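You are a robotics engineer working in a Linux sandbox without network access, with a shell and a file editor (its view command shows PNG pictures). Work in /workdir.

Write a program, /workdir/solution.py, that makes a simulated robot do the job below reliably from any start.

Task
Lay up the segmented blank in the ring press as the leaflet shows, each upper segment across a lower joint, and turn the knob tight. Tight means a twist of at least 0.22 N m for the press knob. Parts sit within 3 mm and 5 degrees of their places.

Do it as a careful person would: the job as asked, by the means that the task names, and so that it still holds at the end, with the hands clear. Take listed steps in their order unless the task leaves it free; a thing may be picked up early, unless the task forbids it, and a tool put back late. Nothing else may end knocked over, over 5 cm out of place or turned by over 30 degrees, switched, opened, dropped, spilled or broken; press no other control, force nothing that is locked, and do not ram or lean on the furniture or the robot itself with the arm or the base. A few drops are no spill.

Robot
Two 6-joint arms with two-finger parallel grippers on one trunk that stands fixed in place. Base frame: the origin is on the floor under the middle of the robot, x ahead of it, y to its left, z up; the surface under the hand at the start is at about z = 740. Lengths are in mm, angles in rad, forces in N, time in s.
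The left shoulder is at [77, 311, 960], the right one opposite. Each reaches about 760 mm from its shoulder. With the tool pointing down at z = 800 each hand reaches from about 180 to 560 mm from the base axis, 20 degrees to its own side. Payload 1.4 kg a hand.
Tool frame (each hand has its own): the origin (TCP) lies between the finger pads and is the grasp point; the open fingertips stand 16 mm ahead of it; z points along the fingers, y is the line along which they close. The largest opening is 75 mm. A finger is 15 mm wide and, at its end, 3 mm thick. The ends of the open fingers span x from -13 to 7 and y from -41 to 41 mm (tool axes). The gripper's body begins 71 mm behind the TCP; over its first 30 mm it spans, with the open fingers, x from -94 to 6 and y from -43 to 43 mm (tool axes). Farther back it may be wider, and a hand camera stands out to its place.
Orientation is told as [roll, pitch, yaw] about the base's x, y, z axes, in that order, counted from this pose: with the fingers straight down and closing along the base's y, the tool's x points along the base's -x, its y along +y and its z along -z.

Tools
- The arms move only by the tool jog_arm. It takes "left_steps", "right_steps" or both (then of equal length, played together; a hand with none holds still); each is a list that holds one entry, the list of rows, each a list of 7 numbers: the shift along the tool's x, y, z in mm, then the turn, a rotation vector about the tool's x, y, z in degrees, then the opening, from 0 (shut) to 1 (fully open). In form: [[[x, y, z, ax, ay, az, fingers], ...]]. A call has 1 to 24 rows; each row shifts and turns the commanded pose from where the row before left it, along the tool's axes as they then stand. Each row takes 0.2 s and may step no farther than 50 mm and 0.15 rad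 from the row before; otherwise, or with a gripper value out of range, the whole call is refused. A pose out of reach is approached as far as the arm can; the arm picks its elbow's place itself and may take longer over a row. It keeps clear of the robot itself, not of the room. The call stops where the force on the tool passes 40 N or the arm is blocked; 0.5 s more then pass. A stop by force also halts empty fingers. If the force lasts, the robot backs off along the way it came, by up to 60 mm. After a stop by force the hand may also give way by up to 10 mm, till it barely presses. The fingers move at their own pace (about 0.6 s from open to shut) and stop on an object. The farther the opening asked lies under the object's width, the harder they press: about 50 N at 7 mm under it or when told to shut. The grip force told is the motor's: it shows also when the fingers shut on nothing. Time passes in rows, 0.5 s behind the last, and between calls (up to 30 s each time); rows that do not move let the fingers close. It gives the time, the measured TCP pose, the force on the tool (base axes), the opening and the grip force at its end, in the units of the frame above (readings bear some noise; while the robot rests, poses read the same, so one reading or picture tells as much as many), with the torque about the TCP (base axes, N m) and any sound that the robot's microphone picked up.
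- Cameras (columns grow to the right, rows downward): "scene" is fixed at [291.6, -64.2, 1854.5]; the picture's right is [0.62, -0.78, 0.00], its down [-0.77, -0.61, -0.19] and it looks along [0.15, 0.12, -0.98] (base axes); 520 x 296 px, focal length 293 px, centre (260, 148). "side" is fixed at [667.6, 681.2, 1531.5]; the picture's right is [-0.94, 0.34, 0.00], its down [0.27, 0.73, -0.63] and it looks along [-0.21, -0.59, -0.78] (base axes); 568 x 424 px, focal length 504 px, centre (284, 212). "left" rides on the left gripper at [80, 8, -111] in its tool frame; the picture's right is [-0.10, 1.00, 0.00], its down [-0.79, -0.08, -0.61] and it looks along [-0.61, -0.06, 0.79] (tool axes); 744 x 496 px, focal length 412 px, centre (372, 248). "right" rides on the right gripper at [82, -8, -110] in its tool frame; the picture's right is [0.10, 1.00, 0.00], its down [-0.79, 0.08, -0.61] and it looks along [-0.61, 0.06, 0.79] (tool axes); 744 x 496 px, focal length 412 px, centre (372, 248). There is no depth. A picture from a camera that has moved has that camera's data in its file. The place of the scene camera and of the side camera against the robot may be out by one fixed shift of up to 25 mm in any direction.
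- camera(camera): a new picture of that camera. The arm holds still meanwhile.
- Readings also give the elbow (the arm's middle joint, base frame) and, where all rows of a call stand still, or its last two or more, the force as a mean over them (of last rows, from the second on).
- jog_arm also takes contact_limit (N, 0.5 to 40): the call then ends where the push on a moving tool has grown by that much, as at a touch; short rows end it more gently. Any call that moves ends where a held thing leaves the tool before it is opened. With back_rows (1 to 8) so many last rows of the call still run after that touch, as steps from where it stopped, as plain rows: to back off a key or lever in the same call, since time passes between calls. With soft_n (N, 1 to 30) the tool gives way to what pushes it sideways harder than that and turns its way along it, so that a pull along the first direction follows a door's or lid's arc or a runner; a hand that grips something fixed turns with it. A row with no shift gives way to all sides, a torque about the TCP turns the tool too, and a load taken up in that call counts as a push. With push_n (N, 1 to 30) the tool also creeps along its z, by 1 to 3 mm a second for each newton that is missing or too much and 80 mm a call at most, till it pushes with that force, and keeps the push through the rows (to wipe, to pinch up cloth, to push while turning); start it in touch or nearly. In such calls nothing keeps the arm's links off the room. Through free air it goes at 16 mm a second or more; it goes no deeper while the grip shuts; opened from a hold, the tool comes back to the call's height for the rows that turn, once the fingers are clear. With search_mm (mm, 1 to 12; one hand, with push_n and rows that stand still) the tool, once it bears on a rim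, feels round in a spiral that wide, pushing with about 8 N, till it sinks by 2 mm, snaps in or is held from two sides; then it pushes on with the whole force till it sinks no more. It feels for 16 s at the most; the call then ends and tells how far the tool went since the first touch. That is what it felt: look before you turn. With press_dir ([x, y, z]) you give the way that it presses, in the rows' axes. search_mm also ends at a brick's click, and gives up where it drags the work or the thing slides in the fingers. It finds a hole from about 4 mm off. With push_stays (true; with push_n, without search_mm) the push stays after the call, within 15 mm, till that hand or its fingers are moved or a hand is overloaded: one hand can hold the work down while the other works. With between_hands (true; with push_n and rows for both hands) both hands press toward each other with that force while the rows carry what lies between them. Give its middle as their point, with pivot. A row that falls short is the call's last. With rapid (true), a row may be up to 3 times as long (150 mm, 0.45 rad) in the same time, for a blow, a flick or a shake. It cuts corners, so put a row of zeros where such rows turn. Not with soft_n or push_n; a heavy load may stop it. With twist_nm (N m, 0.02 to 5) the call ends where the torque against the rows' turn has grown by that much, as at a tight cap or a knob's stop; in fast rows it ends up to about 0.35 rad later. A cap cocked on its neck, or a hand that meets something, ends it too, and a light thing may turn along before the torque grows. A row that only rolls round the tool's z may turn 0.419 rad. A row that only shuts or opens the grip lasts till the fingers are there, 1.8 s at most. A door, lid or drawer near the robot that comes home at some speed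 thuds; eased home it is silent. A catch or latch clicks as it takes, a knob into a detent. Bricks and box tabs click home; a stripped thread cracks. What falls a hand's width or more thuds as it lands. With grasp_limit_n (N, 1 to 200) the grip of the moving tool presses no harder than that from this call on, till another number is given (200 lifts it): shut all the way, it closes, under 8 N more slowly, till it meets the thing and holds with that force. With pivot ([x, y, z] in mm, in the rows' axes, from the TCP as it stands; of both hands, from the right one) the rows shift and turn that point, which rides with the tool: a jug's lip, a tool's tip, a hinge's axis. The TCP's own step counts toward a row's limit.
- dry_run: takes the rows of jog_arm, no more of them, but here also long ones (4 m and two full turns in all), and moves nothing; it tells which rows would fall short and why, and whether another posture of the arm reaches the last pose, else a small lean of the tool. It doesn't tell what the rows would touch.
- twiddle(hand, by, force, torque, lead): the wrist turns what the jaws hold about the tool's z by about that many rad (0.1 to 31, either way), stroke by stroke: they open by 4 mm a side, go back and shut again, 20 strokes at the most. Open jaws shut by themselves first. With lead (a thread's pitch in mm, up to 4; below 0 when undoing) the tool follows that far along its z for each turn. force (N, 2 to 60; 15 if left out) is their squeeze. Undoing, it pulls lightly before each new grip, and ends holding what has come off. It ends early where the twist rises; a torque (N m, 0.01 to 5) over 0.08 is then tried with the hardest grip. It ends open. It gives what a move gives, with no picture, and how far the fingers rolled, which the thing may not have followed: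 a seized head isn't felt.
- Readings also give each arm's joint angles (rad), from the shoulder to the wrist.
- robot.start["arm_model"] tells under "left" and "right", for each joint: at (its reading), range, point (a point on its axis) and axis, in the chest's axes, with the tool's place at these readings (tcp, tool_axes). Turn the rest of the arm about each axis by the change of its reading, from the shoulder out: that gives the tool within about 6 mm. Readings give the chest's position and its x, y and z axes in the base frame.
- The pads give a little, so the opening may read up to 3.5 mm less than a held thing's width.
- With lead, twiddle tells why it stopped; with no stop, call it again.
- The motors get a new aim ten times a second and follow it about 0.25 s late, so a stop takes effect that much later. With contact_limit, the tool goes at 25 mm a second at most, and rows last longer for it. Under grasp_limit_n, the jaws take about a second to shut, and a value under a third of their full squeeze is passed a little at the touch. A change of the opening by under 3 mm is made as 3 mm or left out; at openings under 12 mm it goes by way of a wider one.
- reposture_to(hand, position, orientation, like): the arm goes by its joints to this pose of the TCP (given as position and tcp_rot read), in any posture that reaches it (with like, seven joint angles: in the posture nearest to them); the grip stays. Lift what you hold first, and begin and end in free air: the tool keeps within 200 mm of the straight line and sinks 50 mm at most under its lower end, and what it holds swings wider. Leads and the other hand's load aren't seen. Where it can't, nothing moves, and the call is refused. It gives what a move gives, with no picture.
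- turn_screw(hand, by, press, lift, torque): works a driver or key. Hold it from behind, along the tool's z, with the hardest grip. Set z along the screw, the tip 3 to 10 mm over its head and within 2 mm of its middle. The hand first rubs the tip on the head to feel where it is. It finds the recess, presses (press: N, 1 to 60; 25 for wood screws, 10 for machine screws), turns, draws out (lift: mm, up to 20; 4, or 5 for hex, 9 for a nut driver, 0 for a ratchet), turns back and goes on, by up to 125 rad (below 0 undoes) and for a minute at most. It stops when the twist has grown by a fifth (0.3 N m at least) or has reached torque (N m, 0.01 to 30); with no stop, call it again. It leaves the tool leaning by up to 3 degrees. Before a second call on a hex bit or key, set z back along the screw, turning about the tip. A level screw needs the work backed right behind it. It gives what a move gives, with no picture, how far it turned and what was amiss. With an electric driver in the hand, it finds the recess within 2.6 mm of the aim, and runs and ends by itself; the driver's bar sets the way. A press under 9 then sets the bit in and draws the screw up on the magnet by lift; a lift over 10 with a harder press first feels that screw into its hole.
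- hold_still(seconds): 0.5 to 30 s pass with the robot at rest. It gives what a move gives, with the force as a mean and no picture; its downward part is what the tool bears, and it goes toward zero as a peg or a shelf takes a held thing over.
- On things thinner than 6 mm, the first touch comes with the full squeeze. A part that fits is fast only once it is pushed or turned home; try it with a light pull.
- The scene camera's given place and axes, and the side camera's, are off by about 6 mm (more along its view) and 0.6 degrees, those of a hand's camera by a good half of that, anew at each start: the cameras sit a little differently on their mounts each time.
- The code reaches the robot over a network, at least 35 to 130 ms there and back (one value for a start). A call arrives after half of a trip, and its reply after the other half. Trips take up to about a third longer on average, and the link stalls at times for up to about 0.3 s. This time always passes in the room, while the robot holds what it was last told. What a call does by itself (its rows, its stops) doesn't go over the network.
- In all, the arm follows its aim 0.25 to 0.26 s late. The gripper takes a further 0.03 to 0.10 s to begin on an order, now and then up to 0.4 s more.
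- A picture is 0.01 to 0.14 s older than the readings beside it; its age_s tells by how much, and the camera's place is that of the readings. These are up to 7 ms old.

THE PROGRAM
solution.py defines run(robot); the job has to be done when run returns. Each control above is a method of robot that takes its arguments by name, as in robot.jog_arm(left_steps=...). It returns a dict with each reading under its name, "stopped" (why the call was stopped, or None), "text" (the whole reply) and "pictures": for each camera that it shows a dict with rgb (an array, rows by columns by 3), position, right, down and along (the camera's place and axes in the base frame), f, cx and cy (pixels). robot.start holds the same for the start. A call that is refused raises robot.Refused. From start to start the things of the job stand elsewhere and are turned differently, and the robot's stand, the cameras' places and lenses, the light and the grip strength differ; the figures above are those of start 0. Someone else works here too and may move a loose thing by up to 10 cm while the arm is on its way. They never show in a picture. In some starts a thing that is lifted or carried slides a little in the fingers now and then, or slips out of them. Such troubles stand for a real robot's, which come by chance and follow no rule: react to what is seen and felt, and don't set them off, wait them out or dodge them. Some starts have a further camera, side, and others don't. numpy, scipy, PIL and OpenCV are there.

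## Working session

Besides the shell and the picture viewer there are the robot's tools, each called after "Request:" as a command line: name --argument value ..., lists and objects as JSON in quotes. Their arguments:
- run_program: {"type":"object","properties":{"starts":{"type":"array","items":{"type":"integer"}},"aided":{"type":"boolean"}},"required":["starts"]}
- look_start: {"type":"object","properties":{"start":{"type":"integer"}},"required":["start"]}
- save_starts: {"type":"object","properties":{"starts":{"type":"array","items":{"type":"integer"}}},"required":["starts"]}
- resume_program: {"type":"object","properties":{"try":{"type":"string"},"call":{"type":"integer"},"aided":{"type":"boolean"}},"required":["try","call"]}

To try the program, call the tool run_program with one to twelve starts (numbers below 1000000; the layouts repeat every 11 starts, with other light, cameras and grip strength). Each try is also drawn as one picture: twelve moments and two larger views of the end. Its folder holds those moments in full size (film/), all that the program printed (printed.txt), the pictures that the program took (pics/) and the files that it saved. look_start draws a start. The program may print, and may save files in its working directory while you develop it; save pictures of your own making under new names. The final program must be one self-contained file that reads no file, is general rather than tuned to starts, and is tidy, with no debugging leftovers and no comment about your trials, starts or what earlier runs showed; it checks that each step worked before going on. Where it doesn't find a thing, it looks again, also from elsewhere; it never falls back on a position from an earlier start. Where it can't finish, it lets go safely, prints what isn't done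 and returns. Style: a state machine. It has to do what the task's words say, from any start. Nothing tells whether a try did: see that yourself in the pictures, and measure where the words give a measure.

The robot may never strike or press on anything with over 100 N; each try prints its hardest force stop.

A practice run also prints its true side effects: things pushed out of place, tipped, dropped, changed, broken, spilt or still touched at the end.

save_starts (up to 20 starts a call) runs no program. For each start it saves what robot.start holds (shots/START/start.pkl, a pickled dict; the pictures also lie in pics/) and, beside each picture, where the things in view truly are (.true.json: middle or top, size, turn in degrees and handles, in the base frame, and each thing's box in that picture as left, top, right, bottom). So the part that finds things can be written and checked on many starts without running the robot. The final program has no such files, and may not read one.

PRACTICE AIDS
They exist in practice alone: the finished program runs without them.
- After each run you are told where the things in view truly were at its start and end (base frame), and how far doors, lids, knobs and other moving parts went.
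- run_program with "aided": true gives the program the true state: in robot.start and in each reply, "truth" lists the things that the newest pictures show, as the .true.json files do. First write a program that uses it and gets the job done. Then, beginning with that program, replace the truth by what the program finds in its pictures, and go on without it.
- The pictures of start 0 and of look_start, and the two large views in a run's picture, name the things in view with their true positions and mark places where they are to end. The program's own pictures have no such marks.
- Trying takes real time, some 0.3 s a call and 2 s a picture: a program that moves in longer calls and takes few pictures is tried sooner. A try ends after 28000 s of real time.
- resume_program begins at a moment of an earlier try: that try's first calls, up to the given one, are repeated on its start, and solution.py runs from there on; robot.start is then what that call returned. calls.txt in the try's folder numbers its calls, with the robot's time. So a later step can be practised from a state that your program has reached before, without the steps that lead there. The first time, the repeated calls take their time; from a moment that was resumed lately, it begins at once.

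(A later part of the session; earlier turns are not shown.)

```bash
cd /workdir; wc -l src/*; cat build.sh; cat tmp/harness.py; cat src/skills.py
```

```text
   242 src/arm.py
   298 src/choose.py
    69 src/colour.py
    63 src/devarm.py
    34 src/grasp.py
   279 src/job.py
   160 src/kin.py
   123 src/plan.py
   418 src/scene.py
    99 src/shapes.py
   766 src/skills.py
   294 src/vis.py
  2845 total
#!/bin/sh
cd /workdir; cat src/kin.py src/vis.py src/shapes.py src/arm.py src/colour.py src/grasp.py src/scene.py src/plan.py src/choose.py src/skills.py src/job.py "$@" > solution.py


# ---- dev harness
import pickle, os, time, re
np.set_printoptions(precision=1, suppress=True, linewidth=200)
class Rec:
    def __init__(s, robot): s.r = robot; s.start = robot.start; s.Refused = robot.Refused; s.n = 0; s.t = robot.start['time']; s.truth = None; s.reply = robot.start
    def __getattr__(s, name):
        def call(**kw):
            s.n += 1; r = getattr(s.r, name)(**kw); s.t = r.get('time', s.t); s.truth = r.get('truth', s.truth)
            if name != 'camera': s.reply = r
            m = re.search(r'[^\n]{0,40}(sound|hear|thud|click|crack|microphone)[^\n]{0,60}', str(r.get('text', '')), re.I)
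            if m: LOG('SOUND', m.group(0))
            return r
        return call
SEATS = [None] + sum(LEAFLET, [])
REC = None; VERB = 1; OUT = None; NPIC = [0]
def LOG(tag, *a):
    if len(a) == 3 and isinstance(a[0], View):
        view, thing, fit = a
        if getattr(view, 'im', None) is None: view.im = np.ascontiguousarray(cv2.resize(view.smooth[:, :, ::-1].astype(np.uint8), None, fx=1.5, fy=1.5)); view.k = REC.n
        o = Outline(view, thing.shape, fit.T, [] if tag == 'held' else REC.W.scene.bodies(thing), 5.0)
        for p in (o.seen_at(fit.T)[0] if len(o) else []): cv2.circle(view.im, tuple(int(((x + .5) * 1.5 - .5) * 16) for x in p), 12, (0, 255, 0) if tag != 'press' else (255, 0, 255), -1, cv2.LINE_AA, 4)
        cv2.imwrite(f'v{view.k:04d}.jpg', view.im[::-1, ::-1])
        d = difference(thing.T, fit.T); d[3:] /= DEG
        txt = f'{tag} q{fit.quality:.2f} s{fit.seen:.2f} d{d}'
    else:
        txt = tag + ' ' + ' '.join(str(np.r_[x[:3], x[3:] / DEG]) if isinstance(x, np.ndarray) and x.shape == (6,) else '%.2f' % x if isinstance(x, float) else str(x) for x in a)
    line = f'[{REC.n} {REC.t:.0f}s] {txt}'
    open('log.txt', 'a').write(line + '\n')
    if tag in PRINTED: print(line)
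def save(W, J=None):
    S = W.scene
    arms = [{k: v for k, v in a.__dict__.items() if k not in ('robot', 'kin', 'told', 'held')} | dict(held=S.things.index(a.held) if a.held else None) for a in S.arms]
    extra = {k: v for k, v in S.__dict__.items() if isinstance(v, (np.ndarray, float, int))}
    pickle.dump(dict(arms=arms, press=S.press.T, extra=extra, things=[(t.kind.name, t.T, t.trust, SEATS.index(t.seat)) for t in S.things], job=J and dict(inspected=[k.name for k in J.inspected], searches=J.searches, spot=J.spot, pf=S.press.failures, f=[t.failures for t in S.things]), busy=[S.arms.index(a) for a in W.busy], n=REC.n, start=REC.first), open(f'state{REC.n}.pkl', 'wb'))
    LOG('saved', REC.n)
def begin(robot, resume=None):
    global REC
    REC = Rec(robot); REC.first = {k: v for k, v in robot.start.items()}
    if resume:
        D = pickle.load(open(resume, 'rb')); REC.start = REC.first = D['start']; REC.n = D['n']
    REC.W = W = Worker(REC); S = W.scene
    if resume:
        kinds = {k.name: k for k in PARTS}; S.press = Thing(RING_PRESS, D['press']); S.__dict__.update(D['extra'])
        for k, T, trust, st in D['things']: S.things.append(Thing(kinds[k], T, trust)); S.things[-1].seat = SEATS[st]
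        for a, d in zip(S.arms, D['arms']):
            a.__dict__.update(d); a.set_errors(a.errors); a.held = None if d['held'] is None else S.things[d['held']]
        W.busy = [S.arms[i] for i in D['busy']]; W.saved = D.get('job')
    return W
LIMIT = [1400, 14]
def STOP(J):
    if REC.n > LIMIT[0] or open('log.txt').read().count('TROUBLE') > LIMIT[1]: print('dev limit'); return True
    return False
PRINTED = ('TROUBLE', 'REFUSED', 'LOST')
def PROBE(*a): pass
def job_of(W):
    J = Job(W); d = getattr(W, 'saved', None)
    if d:
        J.inspected = {k for k in PARTS if k.name in d['inspected']}; J.searches = d['searches']; J.spot = d['spot']; W.scene.press.failures = d['pf']
        for t, f in zip(W.scene.things, d['f']): t.failures = f
    return J
RESUME = None
def run(robot):
    W = begin(robot, RESUME); J = job_of(W)
    if RESUME: return J.run(J.choose)
    for a in W.scene.arms: a.mount = find_mount(a, robot.start['pictures'][a.name]).T
    J.run(J.calibrate)
_tap = Arm.tap
def tap_logged(a, steps, learn=True):
    q, T = a.q, a.T; _tap(a, steps, learn)
    open('taps.txt', 'a').write(' '.join('%.3f' % x for x in [REC.n, a.side, learn, a.held is not None, *(q / DEG), *(steps / DEG), *((a.q - q) / DEG), *(a.T - T)[:3, 3]]) + '\n')
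Arm.tap = tap_logged


# --------------------------------------------------------------------------- moving and looking

class Mover:
    """Takes the arms around the scene and finds things with their cameras."""
    PRESS_VIEWS = ((330, 0, 15, 0), (300, 35, 35, 20), (240, 0, 60, -30), (300, -35, 35, 30), (360, -15, 45, -35), (250, 15, 45, 0))

    def __init__(self, robot):
        self.scene = Scene(robot)
        self.arms = self.scene.arms
        self.busy = list(self.arms)
        self.random = np.random.default_rng(0)

    def room(self, arm):
        other = self.scene.other(arm)
        return Room(self.scene, arm, [other.held], whole_hand(other.side, other.T, other.width))

    def move(self, arm, q, opening=None):
        """Takes the arm to the joints by a free way."""
        if arm.ease(q) < 0.5:
            raise Trouble(f"the {arm.name} arm does not reach that far")
        if arm not in self.busy:
            self.busy.append(arm)
        load = None if arm.held is None else apply(arm.in_hand, arm.held.shape.dots)
        arm.follow(self.room(arm).way(q, max(arm.width, opening or 0.0), load), opening=opening, corners=True)

    def travel(self, arm, T, opening=None):
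        """Takes the tool to the pose, the other arm having made room."""
        self.park(self.scene.other(arm))
        self.move(arm, arm.kin.inverse(T), opening)
        arm.regain()

    def withdraw(self, arm):
        arm.follow(Room(self.scene, arm).way_out(arm.width), 14)

    def clear(self, arm):
        """Lets go of anything that the hand does not carry, and takes it up out of the work."""
        if arm.held is None and arm.opening == 0 and arm.width > 3:
            arm.grip(arm.width + SPARE)
        if arm in self.busy and arm.T[2, 3] < MAT_Z + ROD_TOP + 30:
            self.withdraw(arm)

    def park(self, arm):
        if arm in self.busy:
            self.move(arm, arm.kin.inverse(tool_pose((290, 470 * arm.side, 950), 35 * arm.side, 10)))
            self.busy.remove(arm)

    def nearest_arm(self, spot):
        free = [arm for arm in self.arms if arm.held is None]
        return min(free, key=lambda arm: norm(spot - arm.kin.base))

    def look_at(self, arm, spot, distance, turn=0.0, steepest=15, spin=0.0, opening=0.0, alone=True):
        """A view of the spot, or None if the arm cannot get one."""
        if alone:
            self.park(self.scene.other(arm))
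        q = self.room(arm).viewpoint(spot, distance, turn, steepest, spin, opening)
        if q is None:
            return None
        self.move(arm, q)
        if arm.opening != opening:
            arm.grip(opening)
        return self.scene.look(arm)

    def calibrate(self):
        """Finds the press, and the errors of both arms from how they see it; tells whether all views agree."""
        scene, sightings = self.scene, []

        def sight(arm, view):
            fit = scene.sight_press(view) if view is not None else Fit(None)
            if fit.quality > 0.7:
                sightings.append((arm, arm.joints, inv(view.T) @ squared_up(fit.T)))
                scene.press = Thing(RING_PRESS, calibrate(self.arms, sightings)[0])
                if scene.first_sighting is None:
                    scene.first_sighting, scene.home = sightings[0], scene.press.T

        first_y = 60 if scene.press is None else scene.press.p[1]
        for distance, y in itertools.product((380, 320), (first_y, 220, -120, -260, 340)):
            spot = np.array([570, y, MAT_Z])
            if not sightings:
                sight(self.nearest_arm(spot), self.look_at(self.nearest_arm(spot), spot, distance))
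        if not sightings:
            return False
        first = sightings[0][0]
        for arm, views in ((first, self.PRESS_VIEWS[:-1]), (scene.other(first), self.PRESS_VIEWS), (first, self.PRESS_VIEWS[-1:])):
            for view in views:
                sight(arm, self.look_at(arm, scene.press.p + 20 * UP, *view))
        misses = calibrate(self.arms, sightings)[1]
        arm, joints, seen = scene.first_sighting
        home = arm.kin.forward(joints + arm.bend(joints)) @ arm.mount @ seen
        scene.given = scene.press.T
        scene.home = scene.given if norm((home - scene.given)[:2, 3]) < 10 else shift((*home[:2, 3], MAT_Z))
        LOG("CAL", len(sightings), misses.max(), scene.press.p, (scene.home - scene.given)[:2, 3])
        return misses.max() < 6 and all(sum(s[0] is arm for s in sightings) >= 3 for arm in self.arms)

    def survey(self):
        scene = self.scene
        for arm in sorted(self.arms, key=lambda arm: arm not in self.busy):
            ys = [y for y in scene.home[1, 3] + np.array([-360, -130, 130, 360]) if self.nearest_arm(np.array([500, y, MAT_Z])) is arm]
            for x, y in [(x, y) for x, way in ((660, 1), (510, -1), (360, 1)) for y in ys[::way]]:
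                view = self.look_at(arm, np.array([x, y, MAT_Z]), 340)
                if view is not None:
                    scene.take_stock(view)

    def take_stock(self, arm, view):
        """Takes stock from the view; a segment that has gone missing may lie askew, which a second view has to bear out."""
        scene = self.scene
        scene.take_stock(view)
        for kind in scene.missing():
            thing = scene.detect_askew(scene.colours(view), kind) if kind.shape is SEGMENT and kind in scene.maybe_askew else None
            if thing is not None:
                ray = thing.p - view.eye
                turn = -math.copysign(35, np.cross(thing.p - arm.kin.base, ray)[2])
                second = self.look_at(arm, thing.p, 265, turn, 25) or self.look_at(arm, thing.p, 300, -turn, 35)
                LOG("ASKEW", kind.name[:3], thing.p.round(), round(tilt_of(thing.T) / DEG), second and scene.bears_out(second, thing))
                if second is None or scene.bears_out(second, thing):
                    scene.things.append(thing)

    def look_over(self, spot, forget=0.0, vary=0.0):
        """Takes stock of the things around the spot, afresh of those within forget (mm); vary picks another view."""
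        scene, arm = self.scene, self.nearest_arm(spot)
        turn, steepest, spin = vary * self.random.uniform((-30, -10, -20), (30, 20, 20))
        view = (self.look_at(arm, spot, 265, turn, 25 + int(steepest), spin) or self.look_at(arm, spot, 320)
                or self.look_at(arm, spot, 400))
        if view is not None:
            stale = [t for t in scene.loose if norm((t.p - spot)[:2]) < forget]
            scene.forget(stale)
            known = scene.loose
            self.take_stock(arm, view)
            for old, new in itertools.product(stale, scene.loose):
                if new not in known and old.kind is new.kind and norm(old.p - new.p) < 100:
                    new.failures = max(new.failures, old.failures)

    def look_over_press(self, arm):
        """Finds the press from afar, and takes stock of what lies on it and around it."""
        scene, other = self.scene, self.scene.other(arm)
        turn, steepest = self.random.uniform((-25, 20), (25, 45))
        for eye, view in itertools.product((arm, other), ((290, turn, int(steepest)), (330, 0, 25), (400, 25, 35))):
            view = self.look_at(eye, scene.press.p + 25 * UP, *view, opening=Arm.OPEN)
            if view is not None and self.sees_press(view, 12):
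                return self.take_stock(eye, view)
        raise Trouble("the press is not to be seen")

    def sees_press(self, view, reach=6):
        """Corrects the pose of the press, which is sought farther off if it is not within reach (mm)."""
        scene, press = self.scene, self.scene.press
        fit = search(view, PRESS, [press.T], int(reach * view.scale_at(press.p)), (reach, reach, 3, 1.5, 1.5, 4),
                     scene.bodies(press))
        if fit.quality < 0.6:
            LOG("press?", fit.quality)
            afar = scene.sight_press(view)
            afar.quality -= 0.05
            fit = max(fit, afar, key=lambda fit: fit.quality * (tilt_of(fit.T) < 5 * DEG))
        LOG("press", view, press, fit)
        if fit.quality < 0.5 or tilt_of(fit.T) > 5 * DEG:
            return False
        scene.move_press(squared_up(fit.T, yaw_of(press.T)))
        return True

    def refit(self, view, thing, reach):
        """Corrects the pose of a thing that lies within reach (mm) of where it was."""
        scene = self.scene
        if thing is scene.press:
            if not self.sees_press(view, reach):
                raise Trouble("the press is not where it was")
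            return
        ray, others = unit(thing.p - view.eye), scene.bodies(thing)
        guesses = [shift(ray * depth) @ turned(thing.T, turn) for turn in (0, -6, 6) for depth in (0, -5, 5)]

        def sought(shape, doubt=0.0):
            found = search(view, shape, guesses, int(reach * view.scale_at(thing.p)), (reach, reach, 4, 6, 6, 10),
                           others + [scene.mat], keep=5)
            found.quality = found.quality * scene.grounding(shape, found.T, others) - doubt
            return found

        fit = sought(thing.shape)
        if fit.quality < 0.7 and norm((thing.p - scene.press.p)[:2]) > 92:
            afresh = scene.find_afresh(view, thing)
            LOG("afresh", fit.quality, afresh.quality)
            fit = afresh if afresh.quality > fit.quality + 0.05 else fit
        if fit.quality < 0.5 and thing.shape is PLATE:
            fit = sought(RIMLESS_PLATE, 0.07)
        LOG("refit", view, thing, fit)
        if fit.quality < 0.5:
            raise Trouble(f"the {thing.kind.name} is not where it was")
        thing.T = fit.T

    def sight_held(self, arm, view, first=False):
        """Finds the held thing in the hand, where it may have slid and turned since it was last seen."""
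        thing = arm.held
        thing.T = arm.T @ arm.in_hand
        fit = self.fit_sunk(view, thing) if thing.shape is KNOB else self.fit_held(arm, view, first)
        LOG("held", view, thing, fit)
        if fit.quality < 0.4:
            raise Trouble(f"the {thing.kind.name} is not in the hand as it should be")
        thing.T, arm.in_hand = fit.T, inv(arm.T) @ fit.T

    def fit_sunk(self, view, thing):
        """The best fit of a held thing whose distance the picture does not show: it is taken to slide only downwards."""
< truncated lines 289-568 >
...ifference(self.scene.press.T @ seat.T, thing.T)[0]
        self.leave(arm, thing, *self.centre(arm, thing, seat.near(along, self.between_neighbours(seat)[1])))

    def lay_segment(self, arm, seat):
        """Lays the held segment in its seat; it comes down outside its neighbours and goes in from there."""
        scene, thing = self.scene, arm.held
        up = 5.5 if seat.layer else 9.0
        aside = (10.0 if seat.layer else 6.5) * any(seat.adjoins(t.seat) for t in scene.laid)
        self.travel(arm, self.tool_for(arm, seat.near(out=aside, up=LIFT + 3)))
        self.sight_over_press(arm, 12)
        if not Room(scene, arm).space(self.tool_for(arm, seat.near(up=up)), arm.width + SPARE - 4):
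            raise Trouble(f"the {thing.kind.name} is held in a way that leaves the hand no room")
        for attempt in range(2):
            above = self.tool_for(arm, seat.near(out=aside, up=LIFT))
            if attempt or norm((above - arm.T)[:3, 3]) > 12:
                arm.line(above)
            if aside:
                arm.settle(above, arm.weights((scene.press.T @ seat.T)[:3, :3], (1.5, 3, 6, 3, 3, 2)))
            goal = self.tool_for(arm, seat.near(out=aside, up=up + 2))
            arm.line(goal, 8)
            if (arm.T - goal)[2, 3] < 7.5:
                break
        else:
            raise Trouble(f"something is in the way of the {thing.kind.name}")
        if seat.layer:
            along, out = self.between_neighbours(seat)
            self.touch_down(arm, seat.near(along, 8.5 if aside else out))
            self.let_go(arm)
            thing.seat = seat
            self.leave(arm, thing, *self.centre(arm, thing, seat.near(along, out)))
        else:
            self.hold_at(arm, seat.near(up=up), (0.8, 0.65, 2.0, 2.5, 1.5, 1.3), self.sight_over_press)
            LOG("rel", difference(scene.press.T @ seat.T, thing.T))
            self.let_go(arm)
            thing.seat, thing.T = seat, scene.press.T @ seat.T
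            self.leave(arm, thing, *self.sight_laid(arm, thing))

    def inspect(self, layer):
        """Looks at a layer with both cameras and frees the seat of the segment that sits worst; tells whether all sit."""
        scene, views = self.scene, []
        for arm in sorted(self.arms, key=lambda arm: arm not in self.busy):
            view, before = self.look_at(arm, scene.press.p + 30 * UP, 245, steepest=20, opening=Arm.OPEN), scene.press.T
            if view is not None and self.sees_press(view, 12):
                for earlier in views:
                    earlier.move(scene.press.T @ inv(before))
                views.append(view)
        if not views:
            raise Trouble("the press is not to be seen")
        views[-1].companions = views[:-1]
        things = [t for t in scene.laid if t.seat.layer == layer]

        def fault(thing):
            offset, flat = self.fit_laid(views[-1], thing)
            LOG("insp", SEATS.index(thing.seat), offset, flat)
            limits = np.array([2.5, 2.5, 3.5 * DEG])
            if layer:
                limits = np.array([2.6 if len(things) == 8 else 2.0, 1.2, 3 * DEG]) + min(thing.failures, 2) * np.array([0.1, 0.4, 0.5 * DEG])
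            return (np.abs(offset[[0, 1, 5]] - (self.ALONG * layer, self.OUT * layer, 0)) / limits).max() + 2 * (not flat)

        faults = [fault(thing) for thing in things]
        worst = things[np.argmax(faults)]
        if max(faults) > 1:
            LOG("UNSEATED", SEATS.index(worst.seat), max(faults))
            worst.seat, worst.failures = None, worst.failures + 1
        return max(faults) <= 1

    def sight_from_aside(self, arm, view=None):
        """Places the press against the held thing as the other arm's camera sees the two."""
        scene, thing = self.scene, arm.held
        view = view or scene.look(scene.other(arm))
        thing.T = expected = arm.T @ arm.in_hand
        guesses = [shift(unit(thing.p - view.eye) * depth) @ expected for depth in (0, -6, 6, -12, 12)]
        fit = search(view, thing.shape, guesses, int(16 * view.scale_at(thing.p)), (12, 12, 8, 4, 4, 0.1), keep=5)
        LOG("held", view, thing, fit)
        if fit.quality < 0.5:
            raise Trouble(f"the {thing.kind.name} is not to be seen over the rod")
        thing.T = fit.T
        scene.move_press(fit.T @ inv(expected) @ scene.press.T)
        self.refit(view, scene.press, 16)
        scene.move_press(expected @ inv(fit.T) @ scene.press.T)
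        thing.T = expected

    def watch(self, arm):
        """Takes the other arm to where its camera sees both the held thing and the press."""
        scene, watcher, press = self.scene, self.scene.other(arm), self.scene.press.T
        for view in ((290, 0, 45), (320, 0, 40), (290, 20 * watcher.side, 45), (290, -25 * watcher.side, 45), (370, 0, 45)):
            view = self.look_at(watcher, scene.press.p + 60 * UP, *view, alone=False)
            if view is not None and scene.in_sight(view, arm.held) > 0.25:
                with contextlib.suppress(Trouble):
                    return self.sight_from_aside(arm, view)
                scene.move_press(press)
        raise Trouble(f"the {watcher.name} camera gets no view of the rod")

    def lay_plate(self, arm, seat, turn):
        """Threads the held plate on the rod and lowers it on the ring."""
        scene, thing = self.scene, arm.held

        def at(up):
            return turned(seat.near(up=up), turn)

        def height():
            return difference(scene.press.T @ seat.T, thing.T)[2]

        self.travel(arm, self.tool_for(arm, at(seat.travel + 22)))
        self.sight_held(arm, scene.look(arm))
        self.watch(arm)
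        for _ in range(7):
            arm.line(self.tool_for(arm, at(seat.travel + 5)), 6)
            self.hold_at(arm, at(seat.travel + 3), (0.6, 0.6, 1.6, 1.2, 1.2, 20), self.sight_from_aside)
            arm.line(self.tool_for(arm, at(seat.travel - 12)), 4)
            self.sight_from_aside(arm)
            LOG("PLATE", difference(scene.press.T @ at(seat.travel), thing.T))
            if height() < seat.travel - 3.5:
                break
        else:
            raise Trouble("the plate does not go on the rod")
        for over in (0, 3, 7, 12):
            before = height()
            arm.line(self.tool_for(arm, at(-over)), 5)
            self.sight_from_aside(arm)
            LOG("PLATE", difference(scene.press.T @ at(0), thing.T))
            if height() < 1.5 or before - 1.0 < height() < 4.0:
                break
        self.let_go(arm)
        thing.seat, thing.T = seat, scene.press.T @ at(0)
        self.withdraw(arm)
        view = scene.look(scene.other(arm))
        self.refit(view, scene.press, 16)
        self.refit(view, thing, 6)
        LOG("LAID plate", difference(scene.press.T @ at(0), thing.T))
        if height() > 3.5 or tilt_of(thing.T) > 4 * DEG:
            thing.seat = None
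            raise Trouble("the plate does not lie flat on the ring")
        thing.T = pose(about(2, yaw_of(thing.T)), thing.p)

    def sight_plate(self, view, reach=6):
        """Finds the plate's hub, and with it the rod."""
        scene, plate = self.scene, self.scene.the(TOP_PLATE)
        guesses = [shift(unit(plate.p - view.eye) * depth) @ plate.T for depth in reach * np.array([0, -0.5, 0.5, -1, 1])]
        others = scene.bodies(plate, *(t for t in scene.laid if t.shape is SEGMENT))
        fit = search(view, PLATE, guesses, int(reach * view.scale_at(plate.p)), (reach, reach, 4, 1, 1, 0.1), others, keep=5)
        LOG("plate", view, plate, fit)
        if fit.quality < 0.45:
            raise Trouble("the plate is not where it was")
        scene.move_press(shift(apply(fit.T, PLATE_TOP * UP) - apply(plate.T, PLATE_TOP * UP)) @ scene.press.T)

    def sight_over_plate(self, arm, reach=6):
        """Finds the held knob and the plate in one picture of the hand's own camera."""
        view = self.scene.look(arm)
        self.sight_held(arm, view)
        self.sight_plate(view, reach)

    def turn_knob(self, arm, degrees, sink, **options):
        """Turns the gripped knob clockwise about the rod, aiming to sink meanwhile (mm); tells whether the twist rose."""
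        knob, before = self.scene.the(STAR_KNOB), arm.T
        shares = np.linspace(0, 1, int(degrees / 8) + 2)[1:]
        shifts = np.outer(shares, -(sink + degrees * PITCH / 360) * UP)
        poses = pose(about(2, -shares * degrees * DEG), knob.p + shifts) @ shift(-knob.p) @ before
        try:
            arm.trace(poses, **options)
        except Stopped as stop:
            LOG("TWIST", stop, arm.moment * 100)
            if "torque" not in str(stop):
                raise
            return True
        finally:
            motion = arm.T @ inv(before)
            knob.T, self.turned = rigid(motion @ knob.T), self.turned - yaw_of(motion) / DEG
        return False

    def stays_on(self, arm):
        """Whether the held knob stays on the rod under a light pull, as the hand's camera sees it."""
        def height():
            self.sight_plate(self.scene.look(arm), 8)
            return (arm.T - self.scene.press.T)[2, 3]

        before = height()
        low = arm.T  # dev
        arm.line(lifted(arm.T, 13), 4)
        rise = height() - before
        LOG("KNOB rise", rise, (arm.T - low)[:3, 3])
        return rise < 2.5

    def start_knob(self, arm, seat, start, length):
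        """Sets the held knob on the rod's end and gives it a first turn, which a light pull has to prove."""
        scene, knob = self.scene, arm.held
        on_end = turned(seat.near(up=seat.travel), start)
        self.travel(arm, self.tool_for(arm, lifted(on_end, 22)))
        self.sight_over_plate(arm, 12)
        ahead = unit((inv(scene.press.T) @ arm.T @ arm.mount)[:3, 2] * (1, 1, 0))
        for aside in (0, 2.2, -2.2, 0, 4, -4):
            T = shift(aside * ahead) @ on_end
            arm.line(self.tool_for(arm, lifted(T, 8)), 8)
            self.hold_at(arm, T, (0.8, 0.8, 1.8, 1.5, 1.5, 8), self.sight_over_plate, 4.5)
            arm.land(self.tool_for(arm, T)[2, 3] - 1.5, 3)
            LOG("KNOB", difference(scene.press.T @ on_end, arm.T @ arm.in_hand))
            self.turned = 0.0
            self.turn_knob(arm, min(length, 60), 4.0, step=25)
            if self.stays_on(arm):
                self.let_go(arm)
                knob.seat = seat
                return self.withdraw(arm)
            arm.line(lifted(arm.T, 8))
        raise Trouble("the knob does not take the thread")

    def sight_knob(self, arm):
        """Finds the knob on the rod; returns its offset from its seat on the hub."""
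        scene, knob = self.scene, self.scene.the(STAR_KNOB)
        view = scene.look(arm)
        self.sight_plate(view, 10)
        place = scene.press.T @ knob.seat.T
        level = pose(about(2, yaw_of(knob.T)), (*place[:2, 3], knob.p[2]))
        fit = search(view, KNOB, list(turned(level, (0, -15, 15, 30))), 8, (1.5, 1.5, 3, 1, 1, 15), scene.bodies(knob), keep=4)
        LOG("knob", view, knob, fit)
        if fit.quality < 0.3 and self.turned < 100:
            scene.forget([knob])
        if fit.quality < 0.4:
            raise Trouble("the knob is not on the rod")
        knob.T = pose(about(2, yaw_of(fit.T)), fit.T[:3, 3])
        return difference(place, knob.T)

    def steady(self, arm, T):
        """Sets the shut fingers on the plate, at the pose T in the press's frame, and leaves them pressing on it."""
        T = self.scene.press.T @ T
        self.move(arm, arm.kin.inverse(lifted(T, LIFT)), 0.0)
        arm.regain()
        arm.line(lifted(T, 4), 8)
        PROBE(arm, "over")  # dev
        arm.land(T[2, 3] - 4, 3)
        PROBE(arm, "landed")  # dev
        arm.bear_down(self.STEADYING_FORCE)
        PROBE(arm, "pressed")  # dev
        LOG("STEADY", (arm.T - T)[:3, 3], REC.reply[arm.name + "_wrist_force"])
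        if (T - arm.T)[2, 3] > 12:
            raise Trouble("the fingers missed the plate")

    def stroke(self, arm, degrees):
        """One stroke at the knob with a light grip; tells whether the twist has stopped it, and a slow second try too.

        The strokes are quick while the knob runs freely, since the upper ring creeps as long as the fingers hold it.
        """
        knob, helper = self.scene.the(STAR_KNOB), self.scene.other(arm)
        pace = dict(step=90, rapid=True) if self.turned + degrees < self.FREE_TURN else dict(step=36, twist_nm=self.TWIST)
        room_to = self.turned + max(degrees - 15, 16)
        try:
            arm.grip(0.0, grasp_limit_n=self.KNOB_GRIP)
            if not self.turn_knob(arm, degrees, 0.0, release=KNOB_OPENING, **pace):
                return False
            helper.command, before = helper.reading, self.turned
            tight = (before < room_to and self.turn_knob(arm, 20, 0.0, step=9, opening=0.0, twist_nm=self.TWIST)
                     and self.turned < before + 8)
            LOG("again", self.turned - before, arm.width)
            if not tight:
                helper.bear_down(self.STEADYING_FORCE)
            return tight
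        finally:
            arm.grip(KNOB_OPENING, grasp_limit_n=200)

    def tighten(self, arm, G, start, length, prop):
        """Turns the knob down till it is tight, while the other hand, at the pose prop, steadies the plate."""
        scene, knob, helper = self.scene, self.scene.the(STAR_KNOB), self.scene.other(arm)
        LOG("STROKES", arm.name, round(tilt_of(G) / DEG), start, length)

        def tool(turn, up=1.5):
            return pose(about(2, yaw_of(scene.press.T) + turn * DEG), knob.p + up * UP) @ G

        self.travel(arm, tool(start, 25), KNOB_OPENING)
        self.sight_knob(arm)
        arm.line(tool(start))
        heights = []
        while len(heights) < 8 or heights[-1] < heights[-8] - 0.5:
            if helper not in self.busy and self.turned + length > self.IDLE_TURN:
                self.steady(helper, prop)
            elif helper in self.busy: PROBE(helper, "stroke")  # dev
            offset = self.sight_knob(arm)
            heights.append(offset[2])
            turn, place, before = start - (start + 12 - offset[5] / DEG) % 60 + 12, knob.p, self.turned
            if abs(turn - start) > 14:
                arm.line(tool(turn))
            arm.settle(tool(turn), arm.weights(WORLD, (2, 2, 2, 4, 4, 5)), 2)
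            tight = self.stroke(arm, max(turn - start + length, 20.0))
            LOG("STROKE", offset, round(turn - start), round(self.turned), knob.p - place, scene.press.p[:2], REC.reply[helper.name + "_wrist_force"][2])
            knob.T = pose(about(2, yaw_of(knob.T)), place - (self.turned - before) * PITCH / 360 * UP)
            if tight and offset[2] < 3.0:
                self.withdraw(arm)
                return self.park(arm)
            arm.trace([tool(t) for t in np.linspace(turn - self.turned + before, start, 12)[1:]], 48)
        raise Trouble("the knob neither goes down nor gets tight")
```

```bash
cd /workdir; cat src/job.py; cat tmp/probe.py
```

```text
# --------------------------------------------------------------------------- the job

class Job:
    """The state machine: each state does its part and returns the next state, or None at the end."""
    MOST_STATES, MOST_FAILURES, MOST_SEARCHES = 500, 12, 27

    def __init__(self, worker):
        self.worker, self.scene = worker, worker.scene
        self.planner = Planner(self.scene)
        self.transfer, self.press_goal, self.hooked = None, None, None
        self.inspected, self.tight, self.undone = set(), False, "the work took too many steps"
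        self.calibrations = self.searches = self.troubles_in_a_row = 0
        self.spot = np.array([570, 0, MAT_Z])

    def run(self, state):
        for _ in range(self.MOST_STATES):
            if state is None:
                break
            try:
                LOG("state", state.__name__)
                state = state()
                self.troubles_in_a_row = 0
            except Trouble as trouble:
                LOG("TROUBLE", trouble)
                self.troubles_in_a_row += 1
                harmless = isinstance(trouble, Misjudged) and all(arm.held is None for arm in self.scene.arms)
                state = self.think_again if harmless else self.recover
                state = state if self.troubles_in_a_row < 6 else self.give_up(trouble)
            if STOP(self): break  # dev
        self.finish()

    def give_up(self, why):
        self.undone = why

    def calibrate(self):
        self.calibrations += 1
        if self.worker.calibrate() or self.calibrations > 3:
            return self.survey if self.scene.press is not None else self.give_up("the press was not found")
        return self.calibrate

    def survey(self):
        self.worker.survey()
        LOG("FOUND", len(self.scene.things), [k.name for k in self.scene.missing()])
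        return self.choose

    def search(self):
        """Looks on the press, or where the table has been seen least."""
        self.searches += 1
        if self.searches > self.MOST_SEARCHES // 3:
            self.scene.maybe_askew.update(PARTS)
        if self.searches % 3 == 0:
            self.worker.look_over_press(self.scene.arms[self.searches % 2])
        else:
            self.worker.look_over(self.scene.least_seen(self.spot), vary=1.0)
        LOG("SEARCH", [k.name for k in self.scene.missing()])
        return self.choose

    def choose(self):
        """Decides what has to be done next."""
        save(self.worker, self)  # dev
        scene, planner = self.scene, self.planner
        self.transfer, seats = None, scene.next_seats()
        if not seats:
            return self.tighten
        for thing in [scene.press, *scene.things]:
            if thing.failures > self.MOST_FAILURES:
                return self.give_up(f"the {thing.kind.name} could not be handled")
        kind = seats[0].kind
        things = [t for t in scene.loose if t.kind is kind]
        if not scene.missing():
            self.searches = 0
        elif self.searches < (self.MOST_SEARCHES // 3 if things else self.MOST_SEARCHES):
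            return self.search
        if not things:
            return self.give_up(f"no further {kind.name} was found")
        if scene.strays:
            stray = max(scene.strays, key=lambda t: t.p[2] - 5 * t.failures)
            return self.bring([stray], scene.seats_for(stray, seats))
        if kind in (MAPLE, PADAUK, TOP_PLATE) and kind not in self.inspected and not any(t.kind is kind for t in scene.laid):
            return self.inspect
        if self.press_goal is None and planner.press_ease(scene.press.T[None])[0] < 15 - 2 * scene.press.failures:
            self.press_goal = planner.working_pose()
        if self.press_goal is not None:
            blockers = planner.blockers(self.press_goal)
            return self.shift_aside(blockers[0]) if blockers else self.draw_press
        for thing in scene.loose:
            if thing.failures < self.MOST_FAILURES / 2 and (not thing.upright or planner.handiness(thing) < 0.3):
                return self.shift_aside(thing)
        return self.bring(things, seats)

    def bring(self, things, seats):
        """Has one of the things laid in one of the seats, or else put where it can be taken from."""
        ready = [t for t in things if seats and t.kind is seats[0].kind and t.upright]
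        self.transfer = self.planner.direct(ready, seats) if ready else None
        if self.transfer is not None:
            return self.nudge if self.only_off_centre(self.transfer.thing, self.transfer.seat) else self.pick
        return self.shift_aside(min(things, key=lambda t: norm(t.p - self.scene.press.p) + 100 * t.failures))

    def only_off_centre(self, thing, seat):
        """Whether an upper segment lies so nearly on its seat that it need not be lifted."""
        offset = np.abs(difference(self.scene.press.T @ seat.T, thing.T))
        return seat.layer == 1 and thing.failures < 3 and (offset < (2, 6, 2.5, 5 * DEG, 5 * DEG, 12 * DEG)).all()

    def staging(self, thing, begun=None):
        scene = self.scene
        seats = next(step for step in [scene.next_seats(), *map(scene.open_seats, LEAFLET)] if step and step[0].kind is thing.kind)
        return self.planner.staging(thing, seats, scene.press.T if self.press_goal is None else self.press_goal, begun)

    def shift_aside(self, thing):
        """Has the thing put on a free spot, or raked if it cannot be grasped."""
        thing.failures += 0.5
        self.transfer = self.staging(thing)
        if self.transfer is not None:
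            return self.pick
        self.transfer, self.spot = Transfer(thing), thing.p
        if thing in self.scene.strays and self.scene.press.failures < self.MOST_FAILURES / 3:
            self.scene.press.failures += 1
            raise Trouble(f"the {thing.kind.name} on the press cannot be grasped")
        return self.take_hook if self.scene.behind_mat(thing.p) else self.rake

    def take_hook(self):
        """Takes up the plate as a hook for a thing behind the mat's edge, which fingers would only ride over."""
        self.hooked = self.transfer.thing
        plate = next((t for t in self.scene.loose if t.kind is TOP_PLATE and t is not self.hooked), None)
        transfer = plate and self.planner.hook(plate, self.hooked)
        if transfer is None:
            return self.shift_aside(plate) if plate and plate.failures < self.hooked.failures / 2 + 1 else self.rake
        self.transfer, self.spot = transfer, plate.p
        self.worker.pick(transfer.arm, plate, transfer.grasp)
        return self.hook

    def hook(self):
        arm, self.spot = self.transfer.arm, self.hooked.p
        LOG("HOOK", arm.name, self.transfer.grasp, self.spot)
        self.worker.rake(self.hooked, arm, self.transfer.T @ inv(arm.in_hand), self.planner.HOOK_STROKE)
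        self.spot = self.hooked.p
        return self.put_back

    def pick(self):
        transfer = self.transfer
        self.spot = transfer.thing.p
        LOG("pick", transfer.thing.kind.name[:3], transfer.thing.p.round(), transfer.arm.name, transfer.grasp, transfer.seat and SEATS.index(transfer.seat))
        self.worker.pick(transfer.arm, transfer.thing, transfer.grasp)
        if transfer.seat is None:
            return self.put_down
        return {TOP_PLATE: self.lay_plate, STAR_KNOB: self.start_knob}.get(transfer.thing.kind, self.lay_segment)

    def put_down(self):
        transfer = self.transfer
        self.spot, goal = transfer.T[:3, 3], transfer.T @ transfer.grasps.T[transfer.grasp]
        if transfer.T[2, 2] > 0.8:
            self.worker.put_down(transfer.arm, goal, transfer.T @ transfer.in_stance)
        else:
            self.worker.tip_over(transfer.arm, goal, transfer.T[:3, 2])
            self.worker.look_over(self.spot, 40)
            LOG("TIPPED", *[(t.p - self.spot, round(tilt_of(t.T) / DEG)) for t in self.scene.loose if norm(t.p - self.spot) < 60])
        LOG("STAGED", transfer.thing.kind.name[:3], transfer.thing.p.round())
        return self.choose

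    def lay_segment(self):
        self.inspected.clear()
        self.spot = self.scene.press.p
        self.worker.lay_segment(self.transfer.arm, self.transfer.seat)
        return self.choose

    def nudge(self):
        transfer, self.spot = self.transfer, self.scene.press.p
        self.inspected.clear()
        self.worker.nudge(transfer.arm, transfer.thing, transfer.grasp, transfer.seat)
        return self.choose

    def inspect(self):
        if self.worker.inspect(max(t.seat.layer for t in self.scene.laid)):
            self.inspected.add(self.scene.next_seats()[0].kind)
        return self.choose

    def lay_plate(self):
        arm, seat = self.transfer.arm, self.transfer.seat
        self.spot = self.scene.press.p
        self.worker.lay_plate(arm, seat, self.planner.best_turn(arm, seat))
        return self.choose

    def start_knob(self):
        arm, seat = self.transfer.arm, self.transfer.seat
        start, length, _ = self.planner.swing(arm, inv(arm.in_hand), seat.travel + 22)
        if not length:
            raise Trouble("the knob is held in a way that does not reach the rod")
        self.spot = self.scene.press.p
        self.worker.start_knob(arm, seat, start, length)
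        return self.choose

    def tighten(self):
        knob = self.scene.the(STAR_KNOB)
        self.transfer, self.spot = Transfer(knob), self.scene.press.p
        arm, G, start, length = self.planner.knob_stroke()
        prop = self.planner.prop(arm, G, start, length) if length else None
        if prop is None or knob.failures > self.MOST_FAILURES:
            return self.give_up("the knob could not be turned")
        PROBE(self, "before")  # dev
        self.worker.tighten(arm, G, start, length, prop)
        self.tight = True
        LOG("TIGHT", self.worker.turned)
        PROBE(self, "after")  # dev
        return None

    def rake(self):
        thing = self.transfer.thing
        plan = self.planner.rake(thing)
        if plan is None:
            raise Trouble(f"the {thing.kind.name} is out of reach")
        before = thing.p  # dev
        LOG("RAKE", thing.kind.name[:3], thing.p.round(), round(tilt_of(thing.T) / DEG), plan[0].name, plan[2][:2].round(), round(tilt_of(plan[1]) / DEG))
        self.worker.rake(thing, *plan)
        self.worker.look_over(thing.p, 30, vary=0.5)
        LOG("  NOW", *[(t.p - before, round(tilt_of(t.T) / DEG)) for t in self.scene.loose if t.kind is thing.kind and norm(t.p - thing.p) < 80])
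        return self.choose

    def draw_press(self):
        self.transfer, self.press_goal = self.planner.rod_grasp(self.press_goal), None
        self.spot = self.scene.press.p
        self.scene.press.failures += 1
        if self.transfer is None:
            raise Trouble("the press is out of reach")
        self.worker.draw_press(self.transfer.arm, self.transfer.grasp, self.transfer.T)
        return self.choose

    def think_again(self):
        self.transfer.thing.failures += 0.5
        return self.choose

    def recover(self):
        """After any trouble: frees the hands and looks again at the press and at the place of the trouble."""
        scene, worker, transfer = self.scene, self.worker, self.transfer
        if scene.press is None:
            return self.calibrate
        if transfer is not None:
            transfer.thing.failures += 1
        for arm in scene.arms:
            if arm.held is not None and arm.width < 12:
                LOG("LOST", arm.held.kind.name)
                scene.forget([arm.held])
                self.spot, arm.held = arm.T[:3, 3] * (1, 1, 0) + MAT_Z * UP, None
                scene.unseen[:] = 1.0
            worker.clear(arm)
        return self.look_again if all(arm.held is None for arm in scene.arms) else self.put_back

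    def put_back(self):
        transfer, spot = self.transfer, self.spot
        if self.staging(transfer.thing, transfer) is None:
            transfer.T = transfer.origin
        self.put_down()
        self.spot = spot
        return self.look_again

    def look_again(self):
        scene = self.scene
        self.transfer, self.searches = None, 0
        self.inspected.clear()
        scene.forget(scene.strays)
        if norm((self.spot - scene.press.p)[:2]) > 90:
            self.worker.look_over(self.spot, 35, vary=1.0)
        self.worker.look_over_press(scene.arms[self.worker.random.integers(2)])
        return self.choose

    def finish(self):
        """Takes the hands away, empty, and tells what is not done."""
        for arm in self.scene.arms:
            try:
                self.worker.clear(arm)
                if arm.held is not None:
                    self.worker.set_aside(arm)
                self.worker.park(arm)
            except Trouble as trouble:
                print(f"The {arm.name} hand is not clear: {trouble}.")
        if not self.tight:
            left = [seat.kind.name for step in LEAFLET for seat in self.scene.open_seats(step)]
            print(f"Not done: {self.undone}. Not laid: {', '.join(left) or 'nothing'}. The knob is not known to be tight.")
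def ring(tag):
    T = REC.truth
    if T is None: return
    T = T['things'] if isinstance(T, dict) and 'things' in T else T
    if isinstance(T, dict): T = sum([v['things'] if isinstance(v, dict) else v for v in T.values()], [])
    pr = [t for t in T or [] if t['name'] == 'ring press']
    if not pr: return LOG('RING', tag, 'no press')
    px, py = pr[0]['centre'][:2]; yaw = pr[0]['yaw'] + 90; rows = {}
    for t in T:
        if t['name'][:3] in ('map', 'pad') and math.hypot(t['centre'][0] - px, t['centre'][1] - py) < 70:
            x, y = t['centre'][:2]; a = math.degrees(math.atan2(y - py, x - px)) - yaw; i = int(round((a - 22.5) / 45)) % 8
            u = (22.5 + 45 * i + yaw) * DEG; r = np.array([math.cos(u), math.sin(u)]); d = np.array([x - px, y - py]) - 52 * r
            rows[i] = '%4.1f,%4.1f' % (d @ [r[1], -r[0]], d @ r)
    oth = ['%s(%d,%d,%d,y%d)' % (t['name'][-5:], t['centre'][0] - px, t['centre'][1] - py, t['centre'][2], t.get('yaw', 0)) for t in T if 'plate' in t['name']]
    LOG('RING', '%-7s' % tag, (int(px), int(py), int(yaw)), ' | '.join(rows.get(i, ' ' * 9) for i in range(8)), *oth)
PR = {}
def PROBE(arm, tag):
    if not isinstance(arm, Arm): return
    S = REC.W.scene
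    if tag == 'stroke': arm.read(REC.reply)
    F = REC.reply[arm.name + '_wrist_force']
    v = Scene.look(S, arm); tips = np.array([(x, y, 16.5) for x in (-6.5, 6.5) for y in (-3, 3)])
    if tag == 'over':
        PR['tip'] = tips[apply(arm.T, tips)[:, 2].argmin()]
        PR['P'] = search(v, PRESS, list(turned(S.press.T, (0, -3, 3))), 22, (9, 9, 4, 1.5, 1.5, 5), S.bodies(S.press)).T
    keep = S.press.T; S.move_press(PR['P'])
    p = search(v, PRESS, [PR['P'], lifted(PR['P'], -4)], 14, (5, 5, 5, 2, 2, 2), S.bodies(S.press)); PR['P'] = p.T; S.move_press(p.T)
    plate = S.the(TOP_PLATE); pl = search(v, PLATE, [plate.T], 8, (2, 2, .3, .2, .2, .1), S.bodies(plate, *(t for t in S.laid if t.shape is SEGMENT)))
    S.move_press(keep)
    tip = apply(arm.T, PR['tip']); seen = apply(inv(p.T), tip)
    if tag in ('over', 'landed'): PR['t0'], PR['s0'] = tip, seen
    LOG('TIP', '%-7s' % tag, 'read', tip - PR['t0'], 'seen', seen - PR['s0'], 'q%.2f' % p.quality, 'plate', (inv(p.T) @ pl.T)[:2, 3], 'q%.2f' % pl.quality, 'F', F, 'at', seen)
    ring(tag)
```

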